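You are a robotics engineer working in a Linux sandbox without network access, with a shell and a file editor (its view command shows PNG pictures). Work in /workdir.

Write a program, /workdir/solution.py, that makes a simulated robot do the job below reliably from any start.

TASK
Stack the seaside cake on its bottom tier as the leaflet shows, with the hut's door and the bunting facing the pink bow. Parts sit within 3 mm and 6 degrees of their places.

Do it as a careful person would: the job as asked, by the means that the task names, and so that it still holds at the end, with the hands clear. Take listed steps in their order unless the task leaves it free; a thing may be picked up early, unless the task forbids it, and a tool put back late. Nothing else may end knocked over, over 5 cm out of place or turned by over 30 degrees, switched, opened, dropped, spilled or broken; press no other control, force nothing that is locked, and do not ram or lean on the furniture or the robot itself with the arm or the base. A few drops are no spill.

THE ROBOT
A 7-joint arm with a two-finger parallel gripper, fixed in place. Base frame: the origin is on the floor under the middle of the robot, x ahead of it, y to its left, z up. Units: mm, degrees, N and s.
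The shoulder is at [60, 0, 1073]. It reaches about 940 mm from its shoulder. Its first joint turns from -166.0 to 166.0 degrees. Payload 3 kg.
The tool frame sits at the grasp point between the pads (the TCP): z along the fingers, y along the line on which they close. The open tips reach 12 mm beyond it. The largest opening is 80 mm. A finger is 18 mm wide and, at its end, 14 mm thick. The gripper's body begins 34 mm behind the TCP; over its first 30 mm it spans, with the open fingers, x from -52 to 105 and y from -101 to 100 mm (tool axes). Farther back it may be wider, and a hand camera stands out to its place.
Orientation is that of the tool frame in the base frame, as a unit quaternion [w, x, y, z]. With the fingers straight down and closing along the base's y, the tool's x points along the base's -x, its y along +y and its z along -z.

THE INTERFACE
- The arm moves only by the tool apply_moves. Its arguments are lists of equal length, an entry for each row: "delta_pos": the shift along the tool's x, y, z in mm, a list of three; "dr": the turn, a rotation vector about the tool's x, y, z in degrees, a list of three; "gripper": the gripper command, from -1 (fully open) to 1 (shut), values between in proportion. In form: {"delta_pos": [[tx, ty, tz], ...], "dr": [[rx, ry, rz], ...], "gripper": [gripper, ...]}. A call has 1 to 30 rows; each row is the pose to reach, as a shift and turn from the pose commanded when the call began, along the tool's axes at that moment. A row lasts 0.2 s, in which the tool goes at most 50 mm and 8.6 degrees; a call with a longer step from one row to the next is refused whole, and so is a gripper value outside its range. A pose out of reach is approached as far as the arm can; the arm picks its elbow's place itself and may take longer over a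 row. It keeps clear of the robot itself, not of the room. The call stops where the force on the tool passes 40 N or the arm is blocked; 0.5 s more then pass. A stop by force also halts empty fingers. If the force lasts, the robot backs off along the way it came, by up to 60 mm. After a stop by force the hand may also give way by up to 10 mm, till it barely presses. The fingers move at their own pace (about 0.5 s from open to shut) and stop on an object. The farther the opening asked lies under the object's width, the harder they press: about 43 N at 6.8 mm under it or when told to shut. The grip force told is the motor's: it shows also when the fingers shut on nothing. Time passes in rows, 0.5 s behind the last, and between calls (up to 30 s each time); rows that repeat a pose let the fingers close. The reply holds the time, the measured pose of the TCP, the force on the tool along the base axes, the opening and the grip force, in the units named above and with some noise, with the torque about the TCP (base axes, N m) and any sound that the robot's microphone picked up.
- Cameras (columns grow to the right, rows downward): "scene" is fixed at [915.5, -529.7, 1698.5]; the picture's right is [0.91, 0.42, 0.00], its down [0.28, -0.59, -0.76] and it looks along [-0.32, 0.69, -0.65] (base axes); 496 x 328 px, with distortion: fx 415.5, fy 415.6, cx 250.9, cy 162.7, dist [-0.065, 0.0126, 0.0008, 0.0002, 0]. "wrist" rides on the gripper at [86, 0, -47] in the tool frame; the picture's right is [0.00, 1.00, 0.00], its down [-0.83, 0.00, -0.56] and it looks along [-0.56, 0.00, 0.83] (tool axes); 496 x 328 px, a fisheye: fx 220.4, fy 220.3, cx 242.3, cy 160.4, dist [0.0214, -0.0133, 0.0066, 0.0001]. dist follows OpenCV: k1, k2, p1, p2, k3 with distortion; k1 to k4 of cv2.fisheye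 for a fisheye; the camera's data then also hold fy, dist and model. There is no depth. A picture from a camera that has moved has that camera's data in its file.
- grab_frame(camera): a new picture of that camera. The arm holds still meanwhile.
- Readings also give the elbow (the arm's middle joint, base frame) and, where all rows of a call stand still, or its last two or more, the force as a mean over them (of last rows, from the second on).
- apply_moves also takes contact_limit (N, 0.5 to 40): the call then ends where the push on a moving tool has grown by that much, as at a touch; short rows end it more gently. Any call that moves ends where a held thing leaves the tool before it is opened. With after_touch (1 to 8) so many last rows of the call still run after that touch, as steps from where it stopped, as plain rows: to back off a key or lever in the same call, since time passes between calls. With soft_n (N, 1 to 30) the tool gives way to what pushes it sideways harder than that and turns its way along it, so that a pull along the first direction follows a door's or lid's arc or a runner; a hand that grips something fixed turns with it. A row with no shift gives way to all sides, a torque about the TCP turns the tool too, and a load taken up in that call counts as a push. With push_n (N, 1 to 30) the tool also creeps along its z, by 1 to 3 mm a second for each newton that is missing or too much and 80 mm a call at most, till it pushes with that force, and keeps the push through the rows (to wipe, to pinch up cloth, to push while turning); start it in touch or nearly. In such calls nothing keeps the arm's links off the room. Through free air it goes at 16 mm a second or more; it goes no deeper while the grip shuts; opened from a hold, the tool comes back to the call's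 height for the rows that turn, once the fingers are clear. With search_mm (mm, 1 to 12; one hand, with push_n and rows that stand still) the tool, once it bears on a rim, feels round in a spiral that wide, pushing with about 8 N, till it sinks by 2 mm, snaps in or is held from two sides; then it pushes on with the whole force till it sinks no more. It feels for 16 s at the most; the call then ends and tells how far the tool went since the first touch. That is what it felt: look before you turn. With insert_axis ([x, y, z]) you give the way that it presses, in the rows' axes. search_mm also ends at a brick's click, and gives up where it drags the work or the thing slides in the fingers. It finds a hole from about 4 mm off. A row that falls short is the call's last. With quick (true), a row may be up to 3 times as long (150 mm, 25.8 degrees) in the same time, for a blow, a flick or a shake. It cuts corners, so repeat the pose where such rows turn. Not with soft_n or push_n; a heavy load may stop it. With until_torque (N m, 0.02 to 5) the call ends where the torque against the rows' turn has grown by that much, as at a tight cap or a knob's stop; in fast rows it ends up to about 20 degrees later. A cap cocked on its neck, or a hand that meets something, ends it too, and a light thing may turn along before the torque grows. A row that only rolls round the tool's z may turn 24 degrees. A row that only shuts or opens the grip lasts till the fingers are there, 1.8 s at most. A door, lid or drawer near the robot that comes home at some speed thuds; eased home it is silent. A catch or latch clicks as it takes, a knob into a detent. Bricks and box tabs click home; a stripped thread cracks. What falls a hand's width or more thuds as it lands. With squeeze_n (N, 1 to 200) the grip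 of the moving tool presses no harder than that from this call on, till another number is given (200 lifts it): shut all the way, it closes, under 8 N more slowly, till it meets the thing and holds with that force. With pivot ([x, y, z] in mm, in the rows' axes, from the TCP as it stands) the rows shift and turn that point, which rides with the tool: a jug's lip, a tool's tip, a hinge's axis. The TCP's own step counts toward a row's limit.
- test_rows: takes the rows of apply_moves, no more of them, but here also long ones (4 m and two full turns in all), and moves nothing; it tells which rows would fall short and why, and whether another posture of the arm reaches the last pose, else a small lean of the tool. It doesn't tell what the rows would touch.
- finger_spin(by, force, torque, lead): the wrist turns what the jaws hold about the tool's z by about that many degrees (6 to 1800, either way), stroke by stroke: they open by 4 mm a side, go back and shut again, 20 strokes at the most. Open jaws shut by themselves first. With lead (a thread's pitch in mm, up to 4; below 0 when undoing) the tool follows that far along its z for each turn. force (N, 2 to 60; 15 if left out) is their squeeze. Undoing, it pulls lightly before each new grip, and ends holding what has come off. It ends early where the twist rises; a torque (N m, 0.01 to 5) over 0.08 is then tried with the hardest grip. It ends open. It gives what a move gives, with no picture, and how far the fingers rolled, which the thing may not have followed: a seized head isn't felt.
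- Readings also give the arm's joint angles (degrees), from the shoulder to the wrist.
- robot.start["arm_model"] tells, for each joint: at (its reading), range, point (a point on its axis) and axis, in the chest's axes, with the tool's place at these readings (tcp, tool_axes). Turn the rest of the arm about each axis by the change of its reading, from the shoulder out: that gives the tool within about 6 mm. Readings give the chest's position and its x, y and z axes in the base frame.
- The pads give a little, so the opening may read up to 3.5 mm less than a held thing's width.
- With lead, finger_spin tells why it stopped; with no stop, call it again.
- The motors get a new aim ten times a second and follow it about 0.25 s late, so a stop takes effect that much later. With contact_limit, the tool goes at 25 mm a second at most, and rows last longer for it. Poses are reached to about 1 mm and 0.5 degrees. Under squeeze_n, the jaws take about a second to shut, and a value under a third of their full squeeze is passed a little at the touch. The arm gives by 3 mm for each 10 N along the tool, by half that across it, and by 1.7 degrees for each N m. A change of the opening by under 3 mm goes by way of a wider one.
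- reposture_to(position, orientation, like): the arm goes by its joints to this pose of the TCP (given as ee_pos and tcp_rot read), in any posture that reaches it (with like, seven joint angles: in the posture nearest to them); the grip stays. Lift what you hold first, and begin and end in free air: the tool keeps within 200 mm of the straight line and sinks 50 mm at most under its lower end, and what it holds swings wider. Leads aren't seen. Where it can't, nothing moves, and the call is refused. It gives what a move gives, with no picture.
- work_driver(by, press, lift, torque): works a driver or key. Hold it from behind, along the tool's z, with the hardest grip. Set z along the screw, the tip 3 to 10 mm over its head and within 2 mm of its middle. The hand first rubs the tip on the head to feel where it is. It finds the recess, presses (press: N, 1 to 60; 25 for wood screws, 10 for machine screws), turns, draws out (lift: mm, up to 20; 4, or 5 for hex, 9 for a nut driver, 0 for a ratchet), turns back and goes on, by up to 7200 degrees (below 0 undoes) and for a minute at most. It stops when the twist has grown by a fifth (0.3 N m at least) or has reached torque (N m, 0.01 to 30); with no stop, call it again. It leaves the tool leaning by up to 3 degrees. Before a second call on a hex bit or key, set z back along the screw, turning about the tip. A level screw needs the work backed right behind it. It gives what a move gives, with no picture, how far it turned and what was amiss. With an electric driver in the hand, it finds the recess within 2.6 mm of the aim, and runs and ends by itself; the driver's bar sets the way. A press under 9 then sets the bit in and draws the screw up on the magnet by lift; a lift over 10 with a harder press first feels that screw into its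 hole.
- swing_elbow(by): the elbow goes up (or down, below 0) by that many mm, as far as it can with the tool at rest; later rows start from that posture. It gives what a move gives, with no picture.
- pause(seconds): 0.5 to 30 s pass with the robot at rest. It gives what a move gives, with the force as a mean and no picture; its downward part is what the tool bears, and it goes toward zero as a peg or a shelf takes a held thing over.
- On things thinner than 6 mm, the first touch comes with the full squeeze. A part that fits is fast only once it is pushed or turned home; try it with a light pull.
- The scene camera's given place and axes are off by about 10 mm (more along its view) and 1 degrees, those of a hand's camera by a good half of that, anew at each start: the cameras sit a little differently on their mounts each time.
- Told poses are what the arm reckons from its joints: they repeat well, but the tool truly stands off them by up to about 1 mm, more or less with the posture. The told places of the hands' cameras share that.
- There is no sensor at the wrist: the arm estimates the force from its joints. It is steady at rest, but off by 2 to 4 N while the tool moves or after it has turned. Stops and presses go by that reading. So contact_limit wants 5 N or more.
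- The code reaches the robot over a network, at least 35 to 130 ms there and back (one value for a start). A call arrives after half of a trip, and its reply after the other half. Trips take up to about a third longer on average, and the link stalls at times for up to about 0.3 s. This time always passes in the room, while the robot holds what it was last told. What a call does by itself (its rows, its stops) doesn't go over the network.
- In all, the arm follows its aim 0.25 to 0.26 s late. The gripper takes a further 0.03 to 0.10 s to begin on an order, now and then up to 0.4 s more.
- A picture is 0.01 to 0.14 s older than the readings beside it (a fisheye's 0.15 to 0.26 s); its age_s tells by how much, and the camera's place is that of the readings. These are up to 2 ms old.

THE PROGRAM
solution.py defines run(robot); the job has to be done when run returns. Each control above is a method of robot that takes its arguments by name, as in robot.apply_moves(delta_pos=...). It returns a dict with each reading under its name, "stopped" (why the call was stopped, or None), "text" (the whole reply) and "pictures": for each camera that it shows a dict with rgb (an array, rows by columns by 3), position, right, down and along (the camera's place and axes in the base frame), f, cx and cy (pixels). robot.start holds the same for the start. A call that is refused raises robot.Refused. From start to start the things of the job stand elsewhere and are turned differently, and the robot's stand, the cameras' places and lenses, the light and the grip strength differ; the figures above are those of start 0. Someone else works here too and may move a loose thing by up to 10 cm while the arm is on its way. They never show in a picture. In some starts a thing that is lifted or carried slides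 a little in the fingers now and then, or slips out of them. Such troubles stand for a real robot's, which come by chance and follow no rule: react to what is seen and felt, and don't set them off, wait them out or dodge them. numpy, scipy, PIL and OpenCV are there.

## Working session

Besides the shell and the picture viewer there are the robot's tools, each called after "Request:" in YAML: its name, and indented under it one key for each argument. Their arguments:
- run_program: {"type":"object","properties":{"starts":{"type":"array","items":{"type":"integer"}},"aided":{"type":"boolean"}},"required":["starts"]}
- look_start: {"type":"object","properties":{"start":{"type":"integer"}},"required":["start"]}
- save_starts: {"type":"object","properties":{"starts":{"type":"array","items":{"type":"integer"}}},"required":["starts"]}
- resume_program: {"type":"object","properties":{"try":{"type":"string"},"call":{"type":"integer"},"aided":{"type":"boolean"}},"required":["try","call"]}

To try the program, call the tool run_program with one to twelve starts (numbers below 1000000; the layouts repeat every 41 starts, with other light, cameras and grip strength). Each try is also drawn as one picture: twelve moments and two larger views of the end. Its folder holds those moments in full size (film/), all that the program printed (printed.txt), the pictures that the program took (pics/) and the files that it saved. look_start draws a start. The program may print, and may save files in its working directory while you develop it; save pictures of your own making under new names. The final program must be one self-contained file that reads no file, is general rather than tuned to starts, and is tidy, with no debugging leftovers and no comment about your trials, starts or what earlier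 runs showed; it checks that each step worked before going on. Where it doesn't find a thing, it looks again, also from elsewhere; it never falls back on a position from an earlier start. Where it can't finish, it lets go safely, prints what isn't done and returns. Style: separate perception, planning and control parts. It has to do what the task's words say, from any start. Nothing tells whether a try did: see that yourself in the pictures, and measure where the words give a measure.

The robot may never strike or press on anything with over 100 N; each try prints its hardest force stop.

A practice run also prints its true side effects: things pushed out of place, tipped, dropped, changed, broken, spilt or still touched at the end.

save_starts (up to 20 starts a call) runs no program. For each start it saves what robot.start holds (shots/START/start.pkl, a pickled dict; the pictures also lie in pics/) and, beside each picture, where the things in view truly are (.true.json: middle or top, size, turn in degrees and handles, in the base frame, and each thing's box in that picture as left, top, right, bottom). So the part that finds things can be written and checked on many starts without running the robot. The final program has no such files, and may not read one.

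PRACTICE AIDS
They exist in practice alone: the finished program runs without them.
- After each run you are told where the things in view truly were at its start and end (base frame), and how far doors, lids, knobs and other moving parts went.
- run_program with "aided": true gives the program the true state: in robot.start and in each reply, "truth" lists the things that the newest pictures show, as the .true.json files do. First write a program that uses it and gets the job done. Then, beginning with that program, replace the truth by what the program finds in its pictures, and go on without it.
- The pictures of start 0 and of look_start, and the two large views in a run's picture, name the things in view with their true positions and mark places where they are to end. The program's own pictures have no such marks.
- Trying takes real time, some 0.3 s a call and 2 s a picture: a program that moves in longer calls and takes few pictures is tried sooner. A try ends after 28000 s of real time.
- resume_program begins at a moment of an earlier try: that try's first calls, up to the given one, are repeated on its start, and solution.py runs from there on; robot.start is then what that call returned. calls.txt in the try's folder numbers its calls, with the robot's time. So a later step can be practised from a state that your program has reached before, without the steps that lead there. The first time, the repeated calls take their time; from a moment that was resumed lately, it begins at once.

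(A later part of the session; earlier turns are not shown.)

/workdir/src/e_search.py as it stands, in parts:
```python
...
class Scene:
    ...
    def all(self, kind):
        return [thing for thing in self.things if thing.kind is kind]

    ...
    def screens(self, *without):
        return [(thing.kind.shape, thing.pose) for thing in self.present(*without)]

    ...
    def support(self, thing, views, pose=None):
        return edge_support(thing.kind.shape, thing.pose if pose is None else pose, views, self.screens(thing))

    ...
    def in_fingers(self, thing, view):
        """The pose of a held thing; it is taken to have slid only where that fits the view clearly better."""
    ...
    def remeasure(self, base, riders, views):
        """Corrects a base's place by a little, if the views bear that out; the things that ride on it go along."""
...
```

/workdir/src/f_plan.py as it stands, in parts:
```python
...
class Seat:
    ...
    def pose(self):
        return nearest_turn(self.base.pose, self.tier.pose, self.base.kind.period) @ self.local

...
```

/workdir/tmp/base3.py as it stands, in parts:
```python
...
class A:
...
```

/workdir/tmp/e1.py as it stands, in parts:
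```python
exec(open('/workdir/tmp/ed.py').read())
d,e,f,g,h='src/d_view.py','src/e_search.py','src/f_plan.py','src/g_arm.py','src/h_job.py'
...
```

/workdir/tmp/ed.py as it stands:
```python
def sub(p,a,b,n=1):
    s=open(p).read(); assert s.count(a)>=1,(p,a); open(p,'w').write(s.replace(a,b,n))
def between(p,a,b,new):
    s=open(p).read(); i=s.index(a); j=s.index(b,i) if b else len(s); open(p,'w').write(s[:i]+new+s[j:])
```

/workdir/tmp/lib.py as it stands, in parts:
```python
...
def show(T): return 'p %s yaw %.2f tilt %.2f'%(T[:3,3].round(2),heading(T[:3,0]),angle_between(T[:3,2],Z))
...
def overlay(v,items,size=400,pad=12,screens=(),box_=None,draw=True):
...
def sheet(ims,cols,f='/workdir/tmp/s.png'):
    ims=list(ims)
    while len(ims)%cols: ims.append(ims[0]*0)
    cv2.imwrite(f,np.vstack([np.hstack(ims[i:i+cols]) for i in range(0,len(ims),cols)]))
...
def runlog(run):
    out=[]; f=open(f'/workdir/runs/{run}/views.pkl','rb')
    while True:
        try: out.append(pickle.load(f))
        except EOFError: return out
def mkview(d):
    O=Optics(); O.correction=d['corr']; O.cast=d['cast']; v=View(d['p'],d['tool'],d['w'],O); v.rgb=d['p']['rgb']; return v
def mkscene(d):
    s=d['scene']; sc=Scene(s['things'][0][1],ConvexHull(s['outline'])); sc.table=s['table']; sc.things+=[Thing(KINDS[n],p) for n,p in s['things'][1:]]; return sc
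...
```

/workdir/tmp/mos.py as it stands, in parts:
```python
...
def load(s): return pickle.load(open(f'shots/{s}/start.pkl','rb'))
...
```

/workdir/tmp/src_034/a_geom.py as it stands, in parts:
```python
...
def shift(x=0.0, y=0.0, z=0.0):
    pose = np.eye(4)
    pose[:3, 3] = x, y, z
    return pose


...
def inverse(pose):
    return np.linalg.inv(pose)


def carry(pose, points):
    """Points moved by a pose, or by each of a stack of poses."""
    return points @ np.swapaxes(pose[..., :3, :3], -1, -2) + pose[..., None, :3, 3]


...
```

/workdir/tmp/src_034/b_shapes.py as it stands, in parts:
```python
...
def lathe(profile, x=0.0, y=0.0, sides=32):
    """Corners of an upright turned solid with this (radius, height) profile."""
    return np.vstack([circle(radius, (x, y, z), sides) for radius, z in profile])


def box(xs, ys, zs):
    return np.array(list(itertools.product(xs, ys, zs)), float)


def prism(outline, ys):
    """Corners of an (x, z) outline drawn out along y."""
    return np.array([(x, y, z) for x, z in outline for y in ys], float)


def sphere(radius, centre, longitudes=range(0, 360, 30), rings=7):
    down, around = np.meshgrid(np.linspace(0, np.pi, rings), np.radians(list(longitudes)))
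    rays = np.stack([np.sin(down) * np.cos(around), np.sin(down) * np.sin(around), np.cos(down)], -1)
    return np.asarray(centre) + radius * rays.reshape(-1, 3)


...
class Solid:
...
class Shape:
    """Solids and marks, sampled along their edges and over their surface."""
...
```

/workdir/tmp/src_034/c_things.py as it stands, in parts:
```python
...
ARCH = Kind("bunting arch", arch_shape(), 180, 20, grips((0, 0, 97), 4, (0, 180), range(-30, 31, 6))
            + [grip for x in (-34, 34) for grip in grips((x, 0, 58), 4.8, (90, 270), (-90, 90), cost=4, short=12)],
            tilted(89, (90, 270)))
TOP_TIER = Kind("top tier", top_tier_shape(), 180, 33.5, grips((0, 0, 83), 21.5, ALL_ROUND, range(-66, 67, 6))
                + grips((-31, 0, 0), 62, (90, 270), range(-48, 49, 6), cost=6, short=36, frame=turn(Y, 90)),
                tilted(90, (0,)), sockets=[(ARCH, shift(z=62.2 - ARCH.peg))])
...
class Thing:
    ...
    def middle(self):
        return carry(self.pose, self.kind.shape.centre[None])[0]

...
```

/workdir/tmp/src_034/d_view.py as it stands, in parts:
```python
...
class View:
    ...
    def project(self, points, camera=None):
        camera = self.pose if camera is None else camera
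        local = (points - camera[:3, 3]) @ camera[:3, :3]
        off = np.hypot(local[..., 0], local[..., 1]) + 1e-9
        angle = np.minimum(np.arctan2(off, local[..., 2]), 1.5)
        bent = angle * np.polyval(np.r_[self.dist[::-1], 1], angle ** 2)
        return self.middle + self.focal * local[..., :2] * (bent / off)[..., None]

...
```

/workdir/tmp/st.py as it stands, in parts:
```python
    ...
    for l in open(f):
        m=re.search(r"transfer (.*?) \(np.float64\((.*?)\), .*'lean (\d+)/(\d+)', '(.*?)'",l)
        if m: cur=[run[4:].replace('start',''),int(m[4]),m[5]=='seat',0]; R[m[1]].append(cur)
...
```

Request:
run_program:
  starts: [300,301,304,311,312,313,314,315,316,317,318,319]
  aided: true

```text
start 300: the program ran to its end; ended at 602 s after 382 calls; force stops 0; side effects: none; picture: runs/035_start300/film.png
truly, at the start (base frame, mm): bottom tier middle [271.0, 627.0, 780.0], turned -8.0 degrees; cake pillar middle [23.0, 463.0, 801.0], turned 0.0 degrees; cake pillar middle [87.0, 463.0, 801.0], turned 0.0 degrees; cake pillar middle [23.0, 527.0, 801.0], turned 0.0 degrees; cake pillar middle [87.0, 527.0, 801.0], turned 0.0 degrees; separator plate middle [28.0, 683.0, 763.0], turned 6.0 degrees; top tier middle [616.0, 656.0, 796.0], turned 118.0 degrees; beach hut middle [685.0, 504.0, 775.0], turned -33.0 degrees; beach ball middle [327.0, 455.0, 762.0], turned 29.0 degrees; bunting arch middle [535.0, 546.0, 799.0], turned 0.0 degrees
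truly, at the end (base frame, mm): bottom tier middle [271.0, 627.0, 780.0], turned -8.0 degrees; cake pillar middle [239.0, 671.0, 839.0], turned -5.0 degrees; cake pillar middle [228.0, 595.0, 839.0], turned -7.0 degrees; cake pillar middle [303.0, 584.0, 839.0], turned -6.0 degrees; separator plate middle [272.0, 628.0, 911.0], turned -9.0 degrees; top tier middle [272.0, 628.0, 957.0], turned -9.0 degrees; beach hut middle [272.0, 627.0, 839.0], turned -9.0 degrees; beach ball middle [340.0, 617.0, 824.0], turned -69.0 degrees; bunting arch middle [272.0, 629.0, 998.0], turned -9.0 degrees
The cake is stacked.

start 301: the program ran to its end; ended at 2252 s after 1850 calls; force stops 0; side effects: none; picture: runs/035_start301/film.png
truly, at the start (base frame, mm): bottom tier middle [194.0, 609.0, 780.0], turned -101.0 degrees; cake pillar middle [-77.0, 463.0, 801.0], turned 0.0 degrees; cake pillar middle [-13.0, 463.0, 801.0], turned 0.0 degrees; cake pillar middle [-77.0, 527.0, 801.0], turned 0.0 degrees; cake pillar middle [-13.0, 527.0, 801.0], turned 0.0 degrees; separator plate middle [-84.0, 662.0, 763.0], turned 115.0 degrees; top tier middle [403.0, 759.0, 796.0], turned 15.0 degrees; beach hut middle [469.0, 399.0, 775.0], turned 152.0 degrees; beach ball middle [635.0, 556.0, 753.0], turned -77.0 degrees; bunting arch middle [435.0, 546.0, 799.0], turned 0.0 degrees
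truly, at the end (base frame, mm): bottom tier middle [194.0, 609.0, 780.0], turned -100.0 degrees; cake pillar middle [164.0, 653.0, 839.0], turned -101.0 degrees; cake pillar middle [150.0, 578.0, 839.0], turned -63.0 degrees; cake pillar middle [225.0, 564.0, 839.0], turned -98.0 degrees; separator plate middle [194.0, 608.0, 911.0], turned 80.0 degrees; top tier middle [195.0, 608.0, 957.0], turned -100.0 degrees; beach hut middle [194.0, 609.0, 839.0], turned -100.0 degrees; beach ball middle [182.0, 541.0, 824.0], turned -160.0 degrees; bunting arch middle [193.0, 608.0, 998.0], turned -100.0 degrees
Setback: the bunting arch cannot be put down as it is held.
Setback: the bunting arch cannot be put down as it is held.
Setback: the bunting arch cannot be put down as it is held.
Setback: the bunting arch cannot be put down as it is held.
Setback: the bunting arch had to be put back.
The cake is stacked.

start 304: the program ran to its end; ended at 636 s after 405 calls; force stops 0; side effects: none; picture: runs/035_start304/film.png
truly, at the start (base frame, mm): bottom tier middle [528.0, 313.0, 780.0], turned -38.0 degrees; cake pillar middle [273.0, 382.0, 801.0], turned -45.0 degrees; cake pillar middle [318.0, 337.0, 801.0], turned -45.0 degrees; cake pillar middle [318.0, 427.0, 801.0], turned -45.0 degrees; cake pillar middle [363.0, 382.0, 801.0], turned -45.0 degrees; separator plate middle [383.0, 558.0, 763.0], turned 100.0 degrees; top tier middle [733.0, 217.0, 796.0], turned -126.0 degrees; beach hut middle [617.0, -24.0, 775.0], turned 80.0 degrees; beach ball middle [492.0, 106.0, 762.0], turned 127.0 degrees; bunting arch middle [694.0, 79.0, 799.0], turned -45.0 degrees
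truly, at the end (base frame, mm): bottom tier middle [528.0, 312.0, 780.0], turned -39.0 degrees; cake pillar middle [522.0, 366.0, 839.0], turned -139.0 degrees; cake pillar middle [475.0, 306.0, 839.0], turned -121.0 degrees; cake pillar middle [534.0, 259.0, 839.0], turned -119.0 degrees; separator plate middle [528.0, 313.0, 911.0], turned 51.0 degrees; top tier middle [528.0, 312.0, 957.0], turned 141.0 degrees; beach hut middle [528.0, 313.0, 839.0], turned -39.0 degrees; beach ball middle [582.0, 270.0, 824.0], turned 67.0 degrees; bunting arch middle [528.0, 312.0, 997.0], turned -39.0 degrees
Setback: the cake pillar slipped out of the fingers.
The cake is stacked.

start 311: the program ran to its end; ended at 629 s after 389 calls; force stops 0; side effects: none; picture: runs/035_start311/film.png
truly, at the start (base frame, mm): bottom tier middle [506.0, 368.0, 780.0], turned -129.0 degrees; cake pillar middle [238.0, 417.0, 801.0], turned -45.0 degrees; cake pillar middle [283.0, 372.0, 801.0], turned -45.0 degrees; cake pillar middle [283.0, 462.0, 801.0], turned -45.0 degrees; cake pillar middle [328.0, 417.0, 801.0], turned -45.0 degrees; separator plate middle [335.0, 594.0, 763.0], turned 56.0 degrees; top tier middle [732.0, 259.0, 796.0], turned 4.0 degrees; beach hut middle [346.0, 224.0, 775.0], turned -63.0 degrees; beach ball middle [788.0, 79.0, 762.0], turned -177.0 degrees; bunting arch middle [658.0, 114.0, 799.0], turned -45.0 degrees
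truly, at the end (base frame, mm): bottom tier middle [506.0, 367.0, 780.0], turned -129.0 degrees; cake pillar middle [501.0, 420.0, 839.0], turned -159.0 degrees; cake pillar middle [453.0, 362.0, 839.0], turned 172.0 degrees; cake pillar middle [512.0, 314.0, 839.0], turned -174.0 degrees; separator plate middle [507.0, 367.0, 911.0], turned 51.0 degrees; top tier middle [507.0, 368.0, 957.0], turned -129.0 degrees; beach hut middle [506.0, 367.0, 839.0], turned -129.0 degrees; beach ball middle [463.0, 314.0, 824.0], turned -8.0 degrees; bunting arch middle [508.0, 367.0, 998.0], turned -129.0 degrees
The cake is stacked.

start 312: the program ran to its end; ended at 651 s after 413 calls; force stops 0; side effects: none; picture: runs/035_start312/film.png
truly, at the start (base frame, mm): bottom tier middle [225.0, 666.0, 780.0], turned 0.0 degrees; cake pillar middle [-27.0, 563.0, 801.0], turned 0.0 degrees; cake pillar middle [37.0, 563.0, 801.0], turned 0.0 degrees; cake pillar middle [-27.0, 627.0, 801.0], turned 0.0 degrees; cake pillar middle [37.0, 627.0, 801.0], turned 0.0 degrees; separator plate middle [-4.0, 785.0, 763.0], turned 92.0 degrees; top tier middle [411.0, 752.0, 796.0], turned 166.0 degrees; beach hut middle [439.0, 477.0, 760.0], turned 106.0 degrees; beach ball middle [291.0, 515.0, 762.0], turned -50.0 degrees; bunting arch middle [485.0, 646.0, 799.0], turned 0.0 degrees
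truly, at the end (base frame, mm): bottom tier middle [226.0, 666.0, 780.0], turned 0.0 degrees; cake pillar middle [188.0, 704.0, 839.0], turned 1.0 degrees; cake pillar middle [188.0, 628.0, 839.0], turned -3.0 degrees; cake pillar middle [264.0, 628.0, 839.0], turned -2.0 degrees; separator plate middle [226.0, 667.0, 911.0], turned 90.0 degrees; top tier middle [227.0, 667.0, 957.0], turned 180.0 degrees; beach hut middle [226.0, 667.0, 839.0], turned 0.0 degrees; beach ball middle [295.0, 667.0, 824.0], turned -90.0 degrees; bunting arch middle [227.0, 667.0, 998.0], turned 0.0 degrees
Setback: the beach hut doesn't sit in its place.
The cake is stacked.

start 313: the program ran to its end; ended at 593 s after 384 calls; force stops 0; side effects: none; picture: runs/035_start313/film.png
truly, at the start (base frame, mm): bottom tier middle [596.0, 367.0, 780.0], turned -90.0 degrees; cake pillar middle [463.0, 627.0, 801.0], turned -90.0 degrees; cake pillar middle [463.0, 563.0, 801.0], turned -90.0 degrees; cake pillar middle [527.0, 627.0, 801.0], turned -90.0 degrees; cake pillar middle [527.0, 563.0, 801.0], turned -90.0 degrees; separator plate middle [677.0, 572.0, 763.0], turned 90.0 degrees; top tier middle [751.0, 116.0, 796.0], turned 43.0 degrees; beach hut middle [647.0, -5.0, 775.0], turned 22.0 degrees; beach ball middle [418.0, 273.0, 762.0], turned 68.0 degrees; bunting arch middle [546.0, 115.0, 799.0], turned -90.0 degrees
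truly, at the end (base frame, mm): bottom tier middle [596.0, 367.0, 780.0], turned -90.0 degrees; cake pillar middle [558.0, 405.0, 839.0], turned -178.0 degrees; cake pillar middle [634.0, 406.0, 839.0], turned -113.0 degrees; cake pillar middle [558.0, 330.0, 839.0], turned -176.0 degrees; cake pillar middle [634.0, 330.0, 839.0], turned -173.0 degrees; separator plate middle [596.0, 368.0, 911.0], turned -90.0 degrees; top tier middle [596.0, 368.0, 957.0], turned 90.0 degrees; beach hut middle [596.0, 367.0, 839.0], turned -90.0 degrees; beach ball middle [596.0, 299.0, 824.0], turned -43.0 degrees; bunting arch middle [597.0, 368.0, 997.0], turned -90.0 degrees
The cake is stacked.

start 314: the program ran to its end; ended at 681 s after 438 calls; force stops 1, the hardest at 40 N; side effects: none; picture: runs/035_start314/film.png
truly, at the start (base frame, mm): bottom tier middle [207.0, 587.0, 780.0], turned 94.0 degrees; cake pillar middle [-27.0, 413.0, 801.0], turned 0.0 degrees; cake pillar middle [37.0, 413.0, 801.0], turned 0.0 degrees; cake pillar middle [-27.0, 477.0, 801.0], turned 0.0 degrees; cake pillar middle [37.0, 477.0, 801.0], turned 0.0 degrees; separator plate middle [-40.0, 611.0, 763.0], turned 116.0 degrees; top tier middle [529.0, 648.0, 796.0], turned -176.0 degrees; beach hut middle [239.0, 388.0, 775.0], turned 5.0 degrees; beach ball middle [433.0, 576.0, 762.0], turned -168.0 degrees; bunting arch middle [485.0, 496.0, 799.0], turned 0.0 degrees
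truly, at the end (base frame, mm): bottom tier middle [206.0, 586.0, 780.0], turned 94.0 degrees; cake pillar middle [166.0, 621.0, 839.0], turned 89.0 degrees; cake pillar middle [171.0, 545.0, 839.0], turned 102.0 degrees; cake pillar middle [248.0, 551.0, 839.0], turned 138.0 degrees; separator plate middle [206.0, 587.0, 911.0], turned 94.0 degrees; top tier middle [207.0, 588.0, 957.0], turned 94.0 degrees; beach hut middle [207.0, 586.0, 839.0], turned 94.0 degrees; beach ball middle [202.0, 655.0, 824.0], turned -177.0 degrees; bunting arch middle [208.0, 588.0, 998.0], turned 94.0 degrees
Setback: the separator plate isn't where it was.
The cake is stacked.

start 315: the program ran to its end; ended at 744 s after 473 calls; force stops 0; side effects: none; picture: runs/035_start315/film.png
truly, at the start (base frame, mm): bottom tier middle [220.0, 685.0, 780.0], turned 174.0 degrees; cake pillar middle [-27.0, 513.0, 801.0], turned 0.0 degrees; cake pillar middle [37.0, 513.0, 801.0], turned 0.0 degrees; cake pillar middle [-27.0, 577.0, 801.0], turned 0.0 degrees; cake pillar middle [37.0, 577.0, 801.0], turned 0.0 degrees; separator plate middle [-4.0, 754.0, 763.0], turned 2.0 degrees; top tier middle [514.0, 754.0, 796.0], turned 158.0 degrees; beach hut middle [628.0, 658.0, 775.0], turned 26.0 degrees; beach ball middle [531.0, 452.0, 762.0], turned 0.0 degrees; bunting arch middle [485.0, 596.0, 799.0], turned 0.0 degrees
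truly, at the end (base frame, mm): bottom tier middle [220.0, 685.0, 780.0], turned 175.0 degrees; cake pillar middle [185.0, 726.0, 839.0], turned -112.0 degrees; cake pillar middle [178.0, 650.0, 839.0], turned -118.0 degrees; cake pillar middle [254.0, 643.0, 839.0], turned -175.0 degrees; separator plate middle [220.0, 685.0, 911.0], turned 174.0 degrees; top tier middle [221.0, 685.0, 957.0], turned 174.0 degrees; beach hut middle [220.0, 685.0, 839.0], turned 175.0 degrees; beach ball middle [151.0, 691.0, 824.0], turned 87.0 degrees; bunting arch middle [221.0, 687.0, 998.0], turned 174.0 degrees
Setback: the cake pillar slipped out of the fingers.
Setback: the separator plate isn't where it was.
Setback: the separator plate isn't where it was.
The cake is stacked.

start 316: the program ran to its end; ended at 622 s after 394 calls; force stops 0; side effects: none; picture: runs/035_start316/film.png
truly, at the start (base frame, mm): bottom tier middle [216.0, 510.0, 780.0], turned 61.0 degrees; cake pillar middle [-27.0, 463.0, 801.0], turned 0.0 degrees; cake pillar middle [37.0, 463.0, 801.0], turned 0.0 degrees; cake pillar middle [-27.0, 527.0, 801.0], turned 0.0 degrees; cake pillar middle [37.0, 527.0, 801.0], turned 0.0 degrees; separator plate middle [-39.0, 676.0, 763.0], turned 179.0 degrees; top tier middle [382.0, 750.0, 796.0], turned 130.0 degrees; beach hut middle [423.0, 403.0, 775.0], turned 102.0 degrees; beach ball middle [518.0, 399.0, 762.0], turned -138.0 degrees; bunting arch middle [485.0, 546.0, 799.0], turned 0.0 degrees
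truly, at the end (base frame, mm): bottom tier middle [216.0, 510.0, 780.0], turned 61.0 degrees; cake pillar middle [201.0, 562.0, 839.0], turned 108.0 degrees; cake pillar middle [231.0, 458.0, 839.0], turned 62.0 degrees; cake pillar middle [164.0, 495.0, 839.0], turned 60.0 degrees; separator plate middle [215.0, 510.0, 911.0], turned -119.0 degrees; top tier middle [215.0, 510.0, 957.0], turned -119.0 degrees; bunting arch middle [216.0, 509.0, 998.0], turned 61.0 degrees
The cake is stacked.

start 317: the program ran to its end; ended at 696 s after 386 calls; force stops 0; side effects: none; picture: runs/035_start317/film.png
truly, at the start (base frame, mm): bottom tier middle [191.0, 539.0, 780.0], turned -28.0 degrees; cake pillar middle [-77.0, 463.0, 801.0], turned 0.0 degrees; cake pillar middle [-13.0, 463.0, 801.0], turned 0.0 degrees; cake pillar middle [-77.0, 527.0, 801.0], turned 0.0 degrees; cake pillar middle [-13.0, 527.0, 801.0], turned 0.0 degrees; separator plate middle [-190.0, 642.0, 763.0], turned -86.0 degrees; top tier middle [331.0, 782.0, 796.0], turned -51.0 degrees; beach hut middle [571.0, 554.0, 757.0], turned -47.0 degrees; beach ball middle [590.0, 474.0, 750.0], turned 89.0 degrees; bunting arch middle [435.0, 546.0, 799.0], turned 0.0 degrees
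truly, at the end (base frame, mm): bottom tier middle [192.0, 539.0, 780.0], turned -28.0 degrees; cake pillar middle [-77.0, 463.0, 801.0], turned 0.0 degrees; cake pillar middle [-13.0, 463.0, 801.0], turned 0.0 degrees; cake pillar middle [-77.0, 527.0, 801.0], turned 0.0 degrees; cake pillar middle [-13.0, 527.0, 801.0], turned 0.0 degrees; separator plate middle [-190.0, 642.0, 763.0], turned -86.0 degrees; top tier middle [331.0, 782.0, 796.0], turned -51.0 degrees; beach hut middle [192.0, 539.0, 839.0], turned -28.0 degrees; beach ball middle [345.0, 427.0, 750.0], turned -13.0 degrees; bunting arch middle [435.0, 546.0, 799.0], turned 0.0 degrees
Setback: the beach hut has shifted in the fingers.
Setback: the beach hut had to be put back.
Setback: the beach hut has shifted in the fingers.
Setback: the beach hut had to be put back.
Setback: the beach ball slipped out of the fingers.
Setback: the beach ball slipped out of the fingers.
Setback: there is no way to take hold of the beach ball.
Setback: there is no way to take hold of the beach ball.
Setback: there is no way to take hold of the beach ball.
Setback: there is no way to take hold of the beach ball.
Setback: there is no way to take hold of the beach ball.
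Not done: beach ball, cake pillar, cake pillar, cake pillar, cake pillar, separator plate, top tier, bunting arch.

start 318: the program ran to its end; ended at 788 s after 477 calls; force stops 0; side effects: none; picture: runs/035_start318/film.png
truly, at the start (base frame, mm): bottom tier middle [679.0, 322.0, 780.0], turned 111.0 degrees; cake pillar middle [379.0, 417.0, 801.0], turned -45.0 degrees; cake pillar middle [424.0, 372.0, 801.0], turned -45.0 degrees; cake pillar middle [424.0, 462.0, 801.0], turned -45.0 degrees; cake pillar middle [470.0, 417.0, 801.0], turned -45.0 degrees; separator plate middle [519.0, 561.0, 763.0], turned 127.0 degrees; top tier middle [919.0, 218.0, 796.0], turned -60.0 degrees; beach hut middle [914.0, 14.0, 775.0], turned 142.0 degrees; beach ball middle [530.0, 177.0, 762.0], turned 40.0 degrees; bunting arch middle [800.0, 114.0, 799.0], turned -45.0 degrees
truly, at the end (base frame, mm): bottom tier middle [678.0, 323.0, 780.0], turned 111.0 degrees; cake pillar middle [728.0, 301.0, 839.0], turned 108.0 degrees; cake pillar middle [700.0, 372.0, 839.0], turned 124.0 degrees; cake pillar middle [657.0, 274.0, 839.0], turned 107.0 degrees; cake pillar middle [629.0, 344.0, 839.0], turned 111.0 degrees; separator plate middle [679.0, 323.0, 911.0], turned -159.0 degrees; top tier middle [678.0, 323.0, 957.0], turned -68.0 degrees; beach hut middle [678.0, 323.0, 839.0], turned 111.0 degrees; beach ball middle [653.0, 388.0, 824.0], turned 36.0 degrees; bunting arch middle [680.0, 324.0, 998.0], turned 112.0 degrees
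Setback: the bottom tier wasn't seen well enough.
Setback: the beach ball isn't where it was.
The cake is stacked.

start 319: the program ran to its end; ended at 605 s after 374 calls; force stops 0; side effects: none; picture: runs/035_start319/film.png
truly, at the start (base frame, mm): bottom tier middle [561.0, 362.0, 780.0], turned 67.0 degrees; cake pillar middle [308.0, 488.0, 801.0], turned -45.0 degrees; cake pillar middle [354.0, 443.0, 801.0], turned -45.0 degrees; cake pillar middle [354.0, 533.0, 801.0], turned -45.0 degrees; cake pillar middle [399.0, 488.0, 801.0], turned -45.0 degrees; separator plate middle [398.0, 681.0, 763.0], turned 162.0 degrees; top tier middle [812.0, 246.0, 796.0], turned -48.0 degrees; beach hut middle [771.0, 455.0, 775.0], turned -159.0 degrees; beach ball middle [700.0, 41.0, 762.0], turned 19.0 degrees; bunting arch middle [729.0, 185.0, 799.0], turned -45.0 degrees
truly, at the end (base frame, mm): bottom tier middle [561.0, 362.0, 780.0], turned 67.0 degrees; cake pillar middle [541.0, 412.0, 839.0], turned 67.0 degrees; cake pillar middle [511.0, 342.0, 839.0], turned 66.0 degrees; cake pillar middle [581.0, 312.0, 839.0], turned 68.0 degrees; separator plate middle [562.0, 363.0, 911.0], turned -23.0 degrees; top tier middle [562.0, 363.0, 957.0], turned 67.0 degrees; beach hut middle [562.0, 362.0, 839.0], turned 67.0 degrees; beach ball middle [589.0, 426.0, 824.0], turned 157.0 degrees; bunting arch middle [563.0, 362.0, 998.0], turned 67.0 degrees
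The cake is stacked.
```

```bash
cd /workdir; awk '/transfer bunting/ {on=1} on' runs/035_start301/trace.txt | sed 's/np.float64//' | cut -c1-140 | awk 'NR<=14 || (NR>=33 && NR<=44)'; echo; grep -B7 -A4 "follow" runs/035_start314/trace.txt | sed 's/np.float64//' | cut -c1-170 | head -24
```

```text
 565.6 transfer bunting arch ((0.8), 4, 'lean 2/0', 'seat') 2.0s
 587.2 picked bunting arch v 59 w 4.4
 594.0 sight 60 hand [ 1.7  0.5  0.3  0.1  0.5 -0.1] 0.70 base [ 0.2 -0.7 -0.   0. ] 0.64 w 4.4 ERR [-1.  -1.9  0.2] y-0 t0
 596.8 sight 61 hand [ 0.4 -0.  -0.4 -0.1  0.2 -0.2] 0.70 base [ 0.1 -0.2 -0.   0. ] 0.65 w 4.4 ERR [-1.1 -3.   0.3] y0 t0
 608.4 press 28 8 True went 3.5 side [ 0.  -0.2] [-1.2, -0.2, 0.3]
 611.1 sight 62 hand [ 0.3  0.2 -0.3  0.1  0.6  0.3] 0.70 base [ 0.  0. -0. -0.] 0.64 w 4.4 ERR [-1.3 -2.9  0.5] y-0 t0
 615.5 press 28 8 True went 2.9 side [0.4 0. ] [-2.1, 0.6, -0.5]
 618.2 sight 63 hand [ 0.3 -0.4 -0.1 -0.   0.7 -0.1] 0.73 base [ 0.3  0.2 -0.  -0. ] 0.65 w 4.4 ERR [-0.9 -3.3  1.4] y-0 t0
 629.7 press 28 8 True went 2.8 side [0.4 0.2] [-2.0, 1.1, 0.9]
 632.4 sight 64 hand [ 0.5  0.1 -0.1 -0.1  1.  -0.2] 0.70 base [ 0.4 -0.  -0.   0.1] 0.66 w 4.4 ERR [-1.  -3.6  1.1] y0 t0
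 638.3 press 28 8 True went 2.8 side [0.2 1.1] [-0.6, -2.4, 0.3]
 641.0 sight 65 hand [ 0.3  0.1 -0.   0.1  1.1  0. ] 0.69 base [ 0.3 -0.1 -0.  -0.1] 0.65 w 4.4 ERR [-1.4 -4.6  1.5] y0 t0
 649.1 press 28 8 True went 3.4 side [0.3 0.8] [0.1, 0.4, 1.2]
 651.8 sight 66 hand [-0.4  0.  -0.4 -0.   0.7  0.2] 0.67 base [ 0.   0.1 -0.   0. ] 0.65 w 4.4 ERR [-1.4 -3.6  1.3] y-0 t0
 761.4 sight 75 hand [ 0.2 -0.1  0.   0.2 -2.4 -0. ] 0.54 w 4.4 ERR [ 3.8 -0.1  0.6] y0 t4
 764.1 sight 76 hand [-0.4 -0.3 -1.7  0.  -2.8  0.6] 0.49 w 4.4 ERR [2.1 0.1 3.5] y-0 t2
 772.9 press 29.0 8 True went 19.0 side [1. 0.] [1.4, -0.9, 1.1]
 776.2 sight 77 hand [ 0.4  0.2  0.1  0.6  1.8 -0.3] 0.49 w 4.4 ERR [ 2.4 -0.5  3.1] y0 t4
 785.3 press 29.0 8 True went 0.3 side [0.6 0. ] [-0.3, 0.6, -0.1]
 788.0 sight 78 hand [ 0.7 -0.1  0.8 -1.1  1.  -0.3] 0.52 w 4.4 ERR [ 4.6 -0.3  1.5] y-0 t1
 799.5 press 29.0 8 True went 1.3 side [-0.4  0.9] [-1.5, -0.7, 0.5]
 802.2 sight 79 hand [ 0.2 -0.1  0.3 -0.3  0.1  0.1] 0.50 w 4.4 ERR [ 4.7 -0.4  1.6] y0 t2
 807.7 press 29.0 8 True went 2.1 side [0.4 0.3] [0.6, -0.4, 0.4]
 810.5 sight 80 hand [-1.2  0.  -1.9 -0.6 -2.8  0.4] 0.62 w 4.4 ERR [2.  0.  3.1] y-0 t2
 818.9 press 29.0 8 True went 19.4 side [0.5 0.2] [-0.6, -1.1, 2.1]
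 822.2 sight 81 hand [ 0.1  0.3 -0.3  0.8  0.5 -0.3] 0.58 w 4.4 ERR [ 1.5 -0.4  3.5] y0 t4

 135.9 released beach hut v 16 [-0.1  0.2 -0.  -0.   0.  -0.1] 0.85 ERR [ 0.3 -0.9  0.4] y0 t0
 148.2 locate beach ball [17, 18] True p[433.4 575.6 740.1] y101.4 t0.0 0.80 ERR [ 0.4 -0.4  0.5] y-1 t0 5.0s
 148.2 transfer beach ball ((0.0), 28, 'lean 0/0', 'seat') 2.5s
 167.6 picked beach ball v 19 w 26.1
 172.8 sight 20 hand [-0.2  0.3 -0.4  0.1  0.5 -0.3] 0.75 base [ 0.4 -0.1  0.  -0.1] 0.95 w 26.1 ERR [0.7 0.4 0.9] y-0 t0
 175.5 sight 21 hand [ 0.1  0.2 -0.1 -0.9 -0.6 -0.3] 0.72 base [ 0.2  0.  -0.  -0. ] 0.92 w 26.1 ERR [0.1 0.6 0.8] y1 t0
 182.2 press 26 12 False went 24.4 side [-0.4  0.3] [-0.6, -2.9, 9.6]
 183.1    follow stopped in row 1: the force on the tool passed its limit at 40 N (the  {} [202.0, 653.9, 831.0] w 41.5
 188.8 released beach ball v 22 [-0.3  0.  -0.   0.  -0.  -0.6] 0.78 ERR [0.5 0.4 0.5] y-0 t0
 200.8 locate cake pillar [23, 24] True p[ 37.  412.6 743.7] y-1.9 t0.3 0.75 ERR [ 0.1 -0.1  0.4] y-2 t0 4.6s
 200.8 transfer cake pillar ((1.2), 25, 'lean 0/0', 'seat') 9.8s
 221.4 picked cake pillar v 25 w 24.1
```

```bash
cd /workdir; cat > tmp/v15.py <<'EOF'
exec(open('/workdir/tmp/lib.py').read())
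L=runlog('035_start314'); sc=mkscene(L[21]); T=L[22]['tool']@shift(z=50); print((inverse(sc.tier.pose)@T)[:3].round(2).tolist(), L[21]['tool'][:3,3], L[22]['w'])
L=runlog('035_start301'); ims=[]
for i in (59,60,61,65):
    d=L[i]; sc=mkscene(d); v=mkview(d); a=sc.all(ARCH)[0]; tr=[t for t in d['truth'] if t['name']=='bunting arch'][0]
    print(i,show(a.pose),a.middle.round(1),tr['centre'],tr['yaw'],tr['tilt'],[t['centre'] for t in d['truth'] if t['name']=='top tier'],sc.all(TOP_TIER)[0].middle.round(1))
    if i!=60: ims.append(overlay(v,[(ARCH.shape,a.pose)],size=500,screens=sc.screens(a),pad=15))
sheet(ims,3)
EOF
OMP_NUM_THREADS=1 python3 tmp/v15.py
```

```text
[[-0.86, 0.51, -0.02, 67.6], [0.51, 0.86, -0.0, 0.64], [0.01, -0.01, -1.0, 91.69]] [202.5 654.9 865.7] 38.6
59 p [434.1  547.76 743.41] yaw 0.08 tilt 2.16 [434.  545.7 798. ] [435.0, 546.0, 799.0] 0.0 2 [[195.0, 610.0, 957.0]] [194.6 609.1 957.5]
60 p [194.72 609.06 991.95] yaw -100.14 tilt 0.07 [ 194.8  609.1 1046.5] [195.0, 609.0, 1046.0] -100.0 0 [[195.0, 610.0, 957.0]] [194.6 609.1 957.5]
61 p [185.91 610.36 973.3 ] yaw -100.16 tilt 0.26 [ 186.1  610.6 1027.9] [187.0, 613.0, 1028.0] -100.0 0 [[195.0, 610.0, 957.0]] [193.9 609.  957.5]
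65 p [186.05 609.29 973.78] yaw -99.88 tilt 0.22 [ 185.9  609.5 1028.4] [187.0, 613.0, 1027.0] -100.0 0 [[195.0, 609.0, 957.0]] [193.7 608.2 957.4]
```

View /workdir/tmp/s.png

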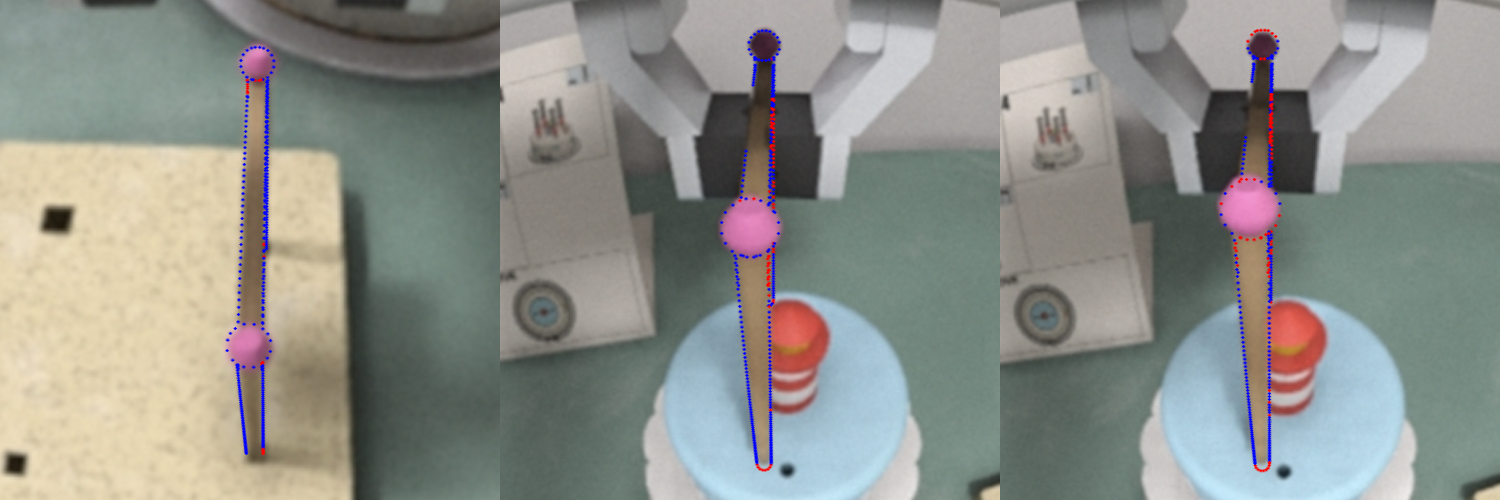

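```bash
cd /workdir; cat > tmp/mkarch.py <<'EOF'
exec(open('/workdir/tmp/lib.py').read())
import os
D=[]
for run in sorted(r for r in os.listdir('runs') if r[:3]>='022' and os.path.exists(f'runs/{r}/views.pkl') and r!='034_start300'):
    L=runlog(run); H=[i for i,d in enumerate(L) if d['held'] and d['scene']['things'][d['held']][0]=='bunting arch']
    if len(H)>1 and L[H[0]]['truth']: D.append((run,[L[i] for i in H[:(8 if run=='035_start301' else 2)]],len(H)))
pickle.dump(D,open('tmp/arch.pkl','wb')); print(len(D))
ims=[]
for run,H,n in D[-12:]:
    d=H[1]; v=mkview(d); P=d['scene']['things'][d['held']][1]; feet=carry(P,np.array([[34,0,0],[-34,0,0.]])); foot=feet[np.linalg.norm(feet-v.eye,axis=1).argmin()]
    c=v.project(foot[None])[0]; ims.append(overlay(v,[(ARCH.shape,P)],size=200,box_=(*(c-12),*(c+12)),draw=False))
sheet(ims,6)
EOF
OMP_NUM_THREADS=1 python3 tmp/mkarch.py
```

```text
51
```

View /workdir/tmp/s.png

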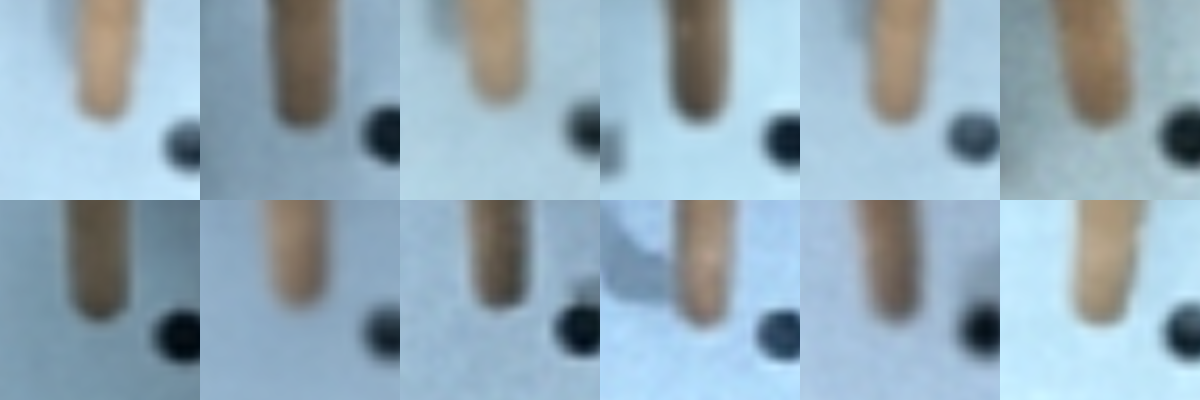

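```bash
cd /workdir; cat > tmp/v16.py <<'EOF'
import sys; A=sys.argv[1:]; exec(open('/workdir/tmp/lib.py').read())
D=pickle.load(open('tmp/arch.pkl','rb'))
def arch(leg,foot,knob,r=2.4):
    solids = [Solid(box((-34, 34), (-2.25, 2.25), (92.4, 99.9)), "wood",leg)]
    for x in (-34, 34):
        solids += [Solid(lathe([(r, 0), (r, 102)], x, sides=16), "wood",leg), Solid(sphere(4, (x, 0, 105.2)), "pink",knob)]
        if foot: solids.append(Solid(lathe([(r, 0), (1, 8)], x, sides=16), "wood",foot))
    flag = np.array([(-5.65, 92.4), (5.65, 92.4), (5.65, 79.6), (0, 72.2), (-5.65, 79.6)])
    solids += [Solid(prism(flag + (x, 0), (-0.4, 0.4)), colour, 0.5*leg) for x, colour in zip(range(-24, 25, 12), ["yellow", "blue", "pink", "blue", "yellow"])]
    return Shape(solids)
V=[[mkview(d) for d in H] for _,H,_ in D]
for par in eval(A[0]):
    ARCH.shape=arch(*par); E=[]; S=[]; tail=None
    for (run,H,n),vs in zip(D,V):
        hand=inverse(H[0]['tool'])@H[0]['scene']['things'][H[0]['held']][1]; es=[]
        for d,v in zip(H,vs):
            sc=mkscene(d); a=sc.things[d['held']]; a.pose=v.tool@hand; a.pose=sc.in_fingers(a,v); hand=inverse(v.tool)@a.pose; top=sc.all(TOP_TIER)[0]; sc.remeasure(top,[],[v])
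            T={t['name']:np.array(t['centre']) for t in d['truth']}
            e=((a.pose[:3,3]+54.6*Z-top.middle)-(T['bunting arch']-T['top tier']))@v.tool[:3,:3]; es.append(e)
        E.append(es[1]); S.append(sc.support(a,[v]))
        if len(es)>2: tail=np.array(es)[:,0].round(1)
    E=np.array(E); print(par,'mean',E.mean(0).round(2),'std',E.std(0).round(2),'max',np.abs(E).max(0).round(1),'sup %.2f/%.2f'%(np.mean(S),min(S)),tail,flush=True)
EOF
export OMP_NUM_THREADS=1; (python3 tmp/v16.py "[(1,0,1),(1,6,1),(1,12,2)]" > tmp/o0.txt & python3 tmp/v16.py "[(.4,4,1),(.3,6,1.5),(.15,6,1)]" > tmp/o1.txt; wait); cat tmp/o0.txt tmp/o1.txt
```

```text
(1, 0, 1) mean [-0.33 -0.08  0.49] std [0.71 0.55 0.38] max [2.2 1.3 1.2] sup 0.78/0.69 [1.4 2.2 2.5 2.6 2.8 4.6 3.4 3.8]
(1, 6, 1) mean [-1.03 -0.07  0.65] std [0.49 0.55 0.36] max [2.  1.3 1.2] sup 0.79/0.70 [-0.7 -0.7 -1.2 -1.3 -1.9 -0.4 -1.2 -1.1]
(1, 12, 2) mean [-1.06 -0.07  0.68] std [0.49 0.55 0.36] max [2.  1.3 1.3] sup 0.80/0.72 [-0.8 -0.8 -1.2 -1.3 -2.  -0.5 -1.2 -1.2]
(0.4, 4, 1) mean [-0.99 -0.07  0.64] std [0.48 0.55 0.36] max [2.  1.3 1.3] sup 0.79/0.71 [-0.7 -0.7 -1.1 -1.3 -1.9 -0.4 -1.2 -1.1]
(0.3, 6, 1.5) mean [-1.   -0.06  0.61] std [0.51 0.55 0.49] max [2.  1.3 1.7] sup 0.80/0.72 [-0.7 -0.8 -1.2 -1.4 -1.9 -0.4 -1.2 -1.2]
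(0.15, 6, 1) mean [-1.01 -0.06  0.63] std [0.49 0.55 0.36] max [2.1 1.3 1.3] sup 0.80/0.72 [-0.7 -0.8 -1.2 -1.4 -1.9 -0.4 -1.2 -1.2]
```

```bash
cd /workdir; python3 - <<'EOF'
exec(open('/workdir/tmp/ed.py').read())
p='tmp/v16.py'
sub(p,'def arch(leg,foot,knob,r=2.4):','def arch(leg,foot,knob,c=0.01,r=2.4):')
sub(p,'lathe([(r, 0), (r, 102)]','lathe([(1.2,0),(r, c), (r, 102)]')
sub(p,'lathe([(r, 0), (1, 8)]','lathe([(1.2,0),(r, c), (1, 10)]')
sub(p,"        if len(es)>2","        if len(A)>1: print(run[9:],n,'%.1f'%(((H[1]['scene']['things'][H[1]['held']][1][:3,3]-a.pose[:3,3])@v.tool[:3,0]) if len(H)==2 else 9),end=' | ')\n        if len(es)>2")
EOF
export OMP_NUM_THREADS=1; (python3 tmp/v16.py "[(1,6,1,1.5),(1,6,1,3.2)]" > tmp/o0.txt & python3 tmp/v16.py "[(1,6,1,2.4)]" x > tmp/o1.txt; wait); cat tmp/o0.txt tmp/o1.txt
```

```text
(1, 6, 1, 1.5) mean [-0.41 -0.06  0.52] std [0.49 0.54 0.36] max [1.3 1.3 1.1] sup 0.80/0.71 [-0.2 -0.2 -0.6 -0.7 -1.4  0.1 -0.6 -0.5]
(1, 6, 1, 3.2) mean [ 0.27 -0.05  0.34] std [0.48 0.54 0.37] max [1.  1.3 0.9] sup 0.81/0.71 [ 0.3  0.4  0.1 -0.1 -0.8  0.7  0.   0.2]
102 2 -0.5 | 110 10 1.4 | 113 2 -0.5 | 124 2 -0.3 | 135 2 -0.2 | 89 2 0.5 | 143 2 -0.5 | 144 3 -0.5 | 149 2 -0.8 | 151 2 -1.2 | 153 2 -0.7 | 154 2 -0.2 | 159 2 -0.2 | 160 2 -0.8 | 44 2 -1.0 | 80 2 -1.0 | 96 2 -0.8 | 209 2 -0.2 | 210 2 -0.8 | 211 2 -0.7 | 213 2 -0.4 | 215 3 -0.6 | 217 2 -0.3 | 238 2 0.0 | 255 2 -1.2 | 269 2 -0.5 | 273 2 -0.5 | 167 2 -0.5 | 230 5 -0.2 | 301 2 -0.3 | 302 2 -0.6 | 303 3 -0.2 | 304 2 -0.8 | 305 2 -1.0 | 306 2 -0.5 | 307 2 -1.0 | 308 2 -1.0 | 309 2 0.3 | 310 2 -0.4 | 311 2 -0.5 | 300 2 -0.9 | 301 159 9.0 | 304 2 -0.4 | 311 2 -0.8 | 312 2 -0.4 | 313 2 -0.4 | 314 4 1.2 | 315 2 0.5 | 316 2 -0.9 | 318 2 -0.3 | 319 2 -0.5 | (1, 6, 1, 2.4) mean [-0.06 -0.06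  0.43] std [0.48 0.54 0.37] max [1.  1.3 1. ] sup 0.81/0.70 [ 0.1  0.1 -0.2 -0.3 -1.1  0.4 -0.2 -0.1]
```

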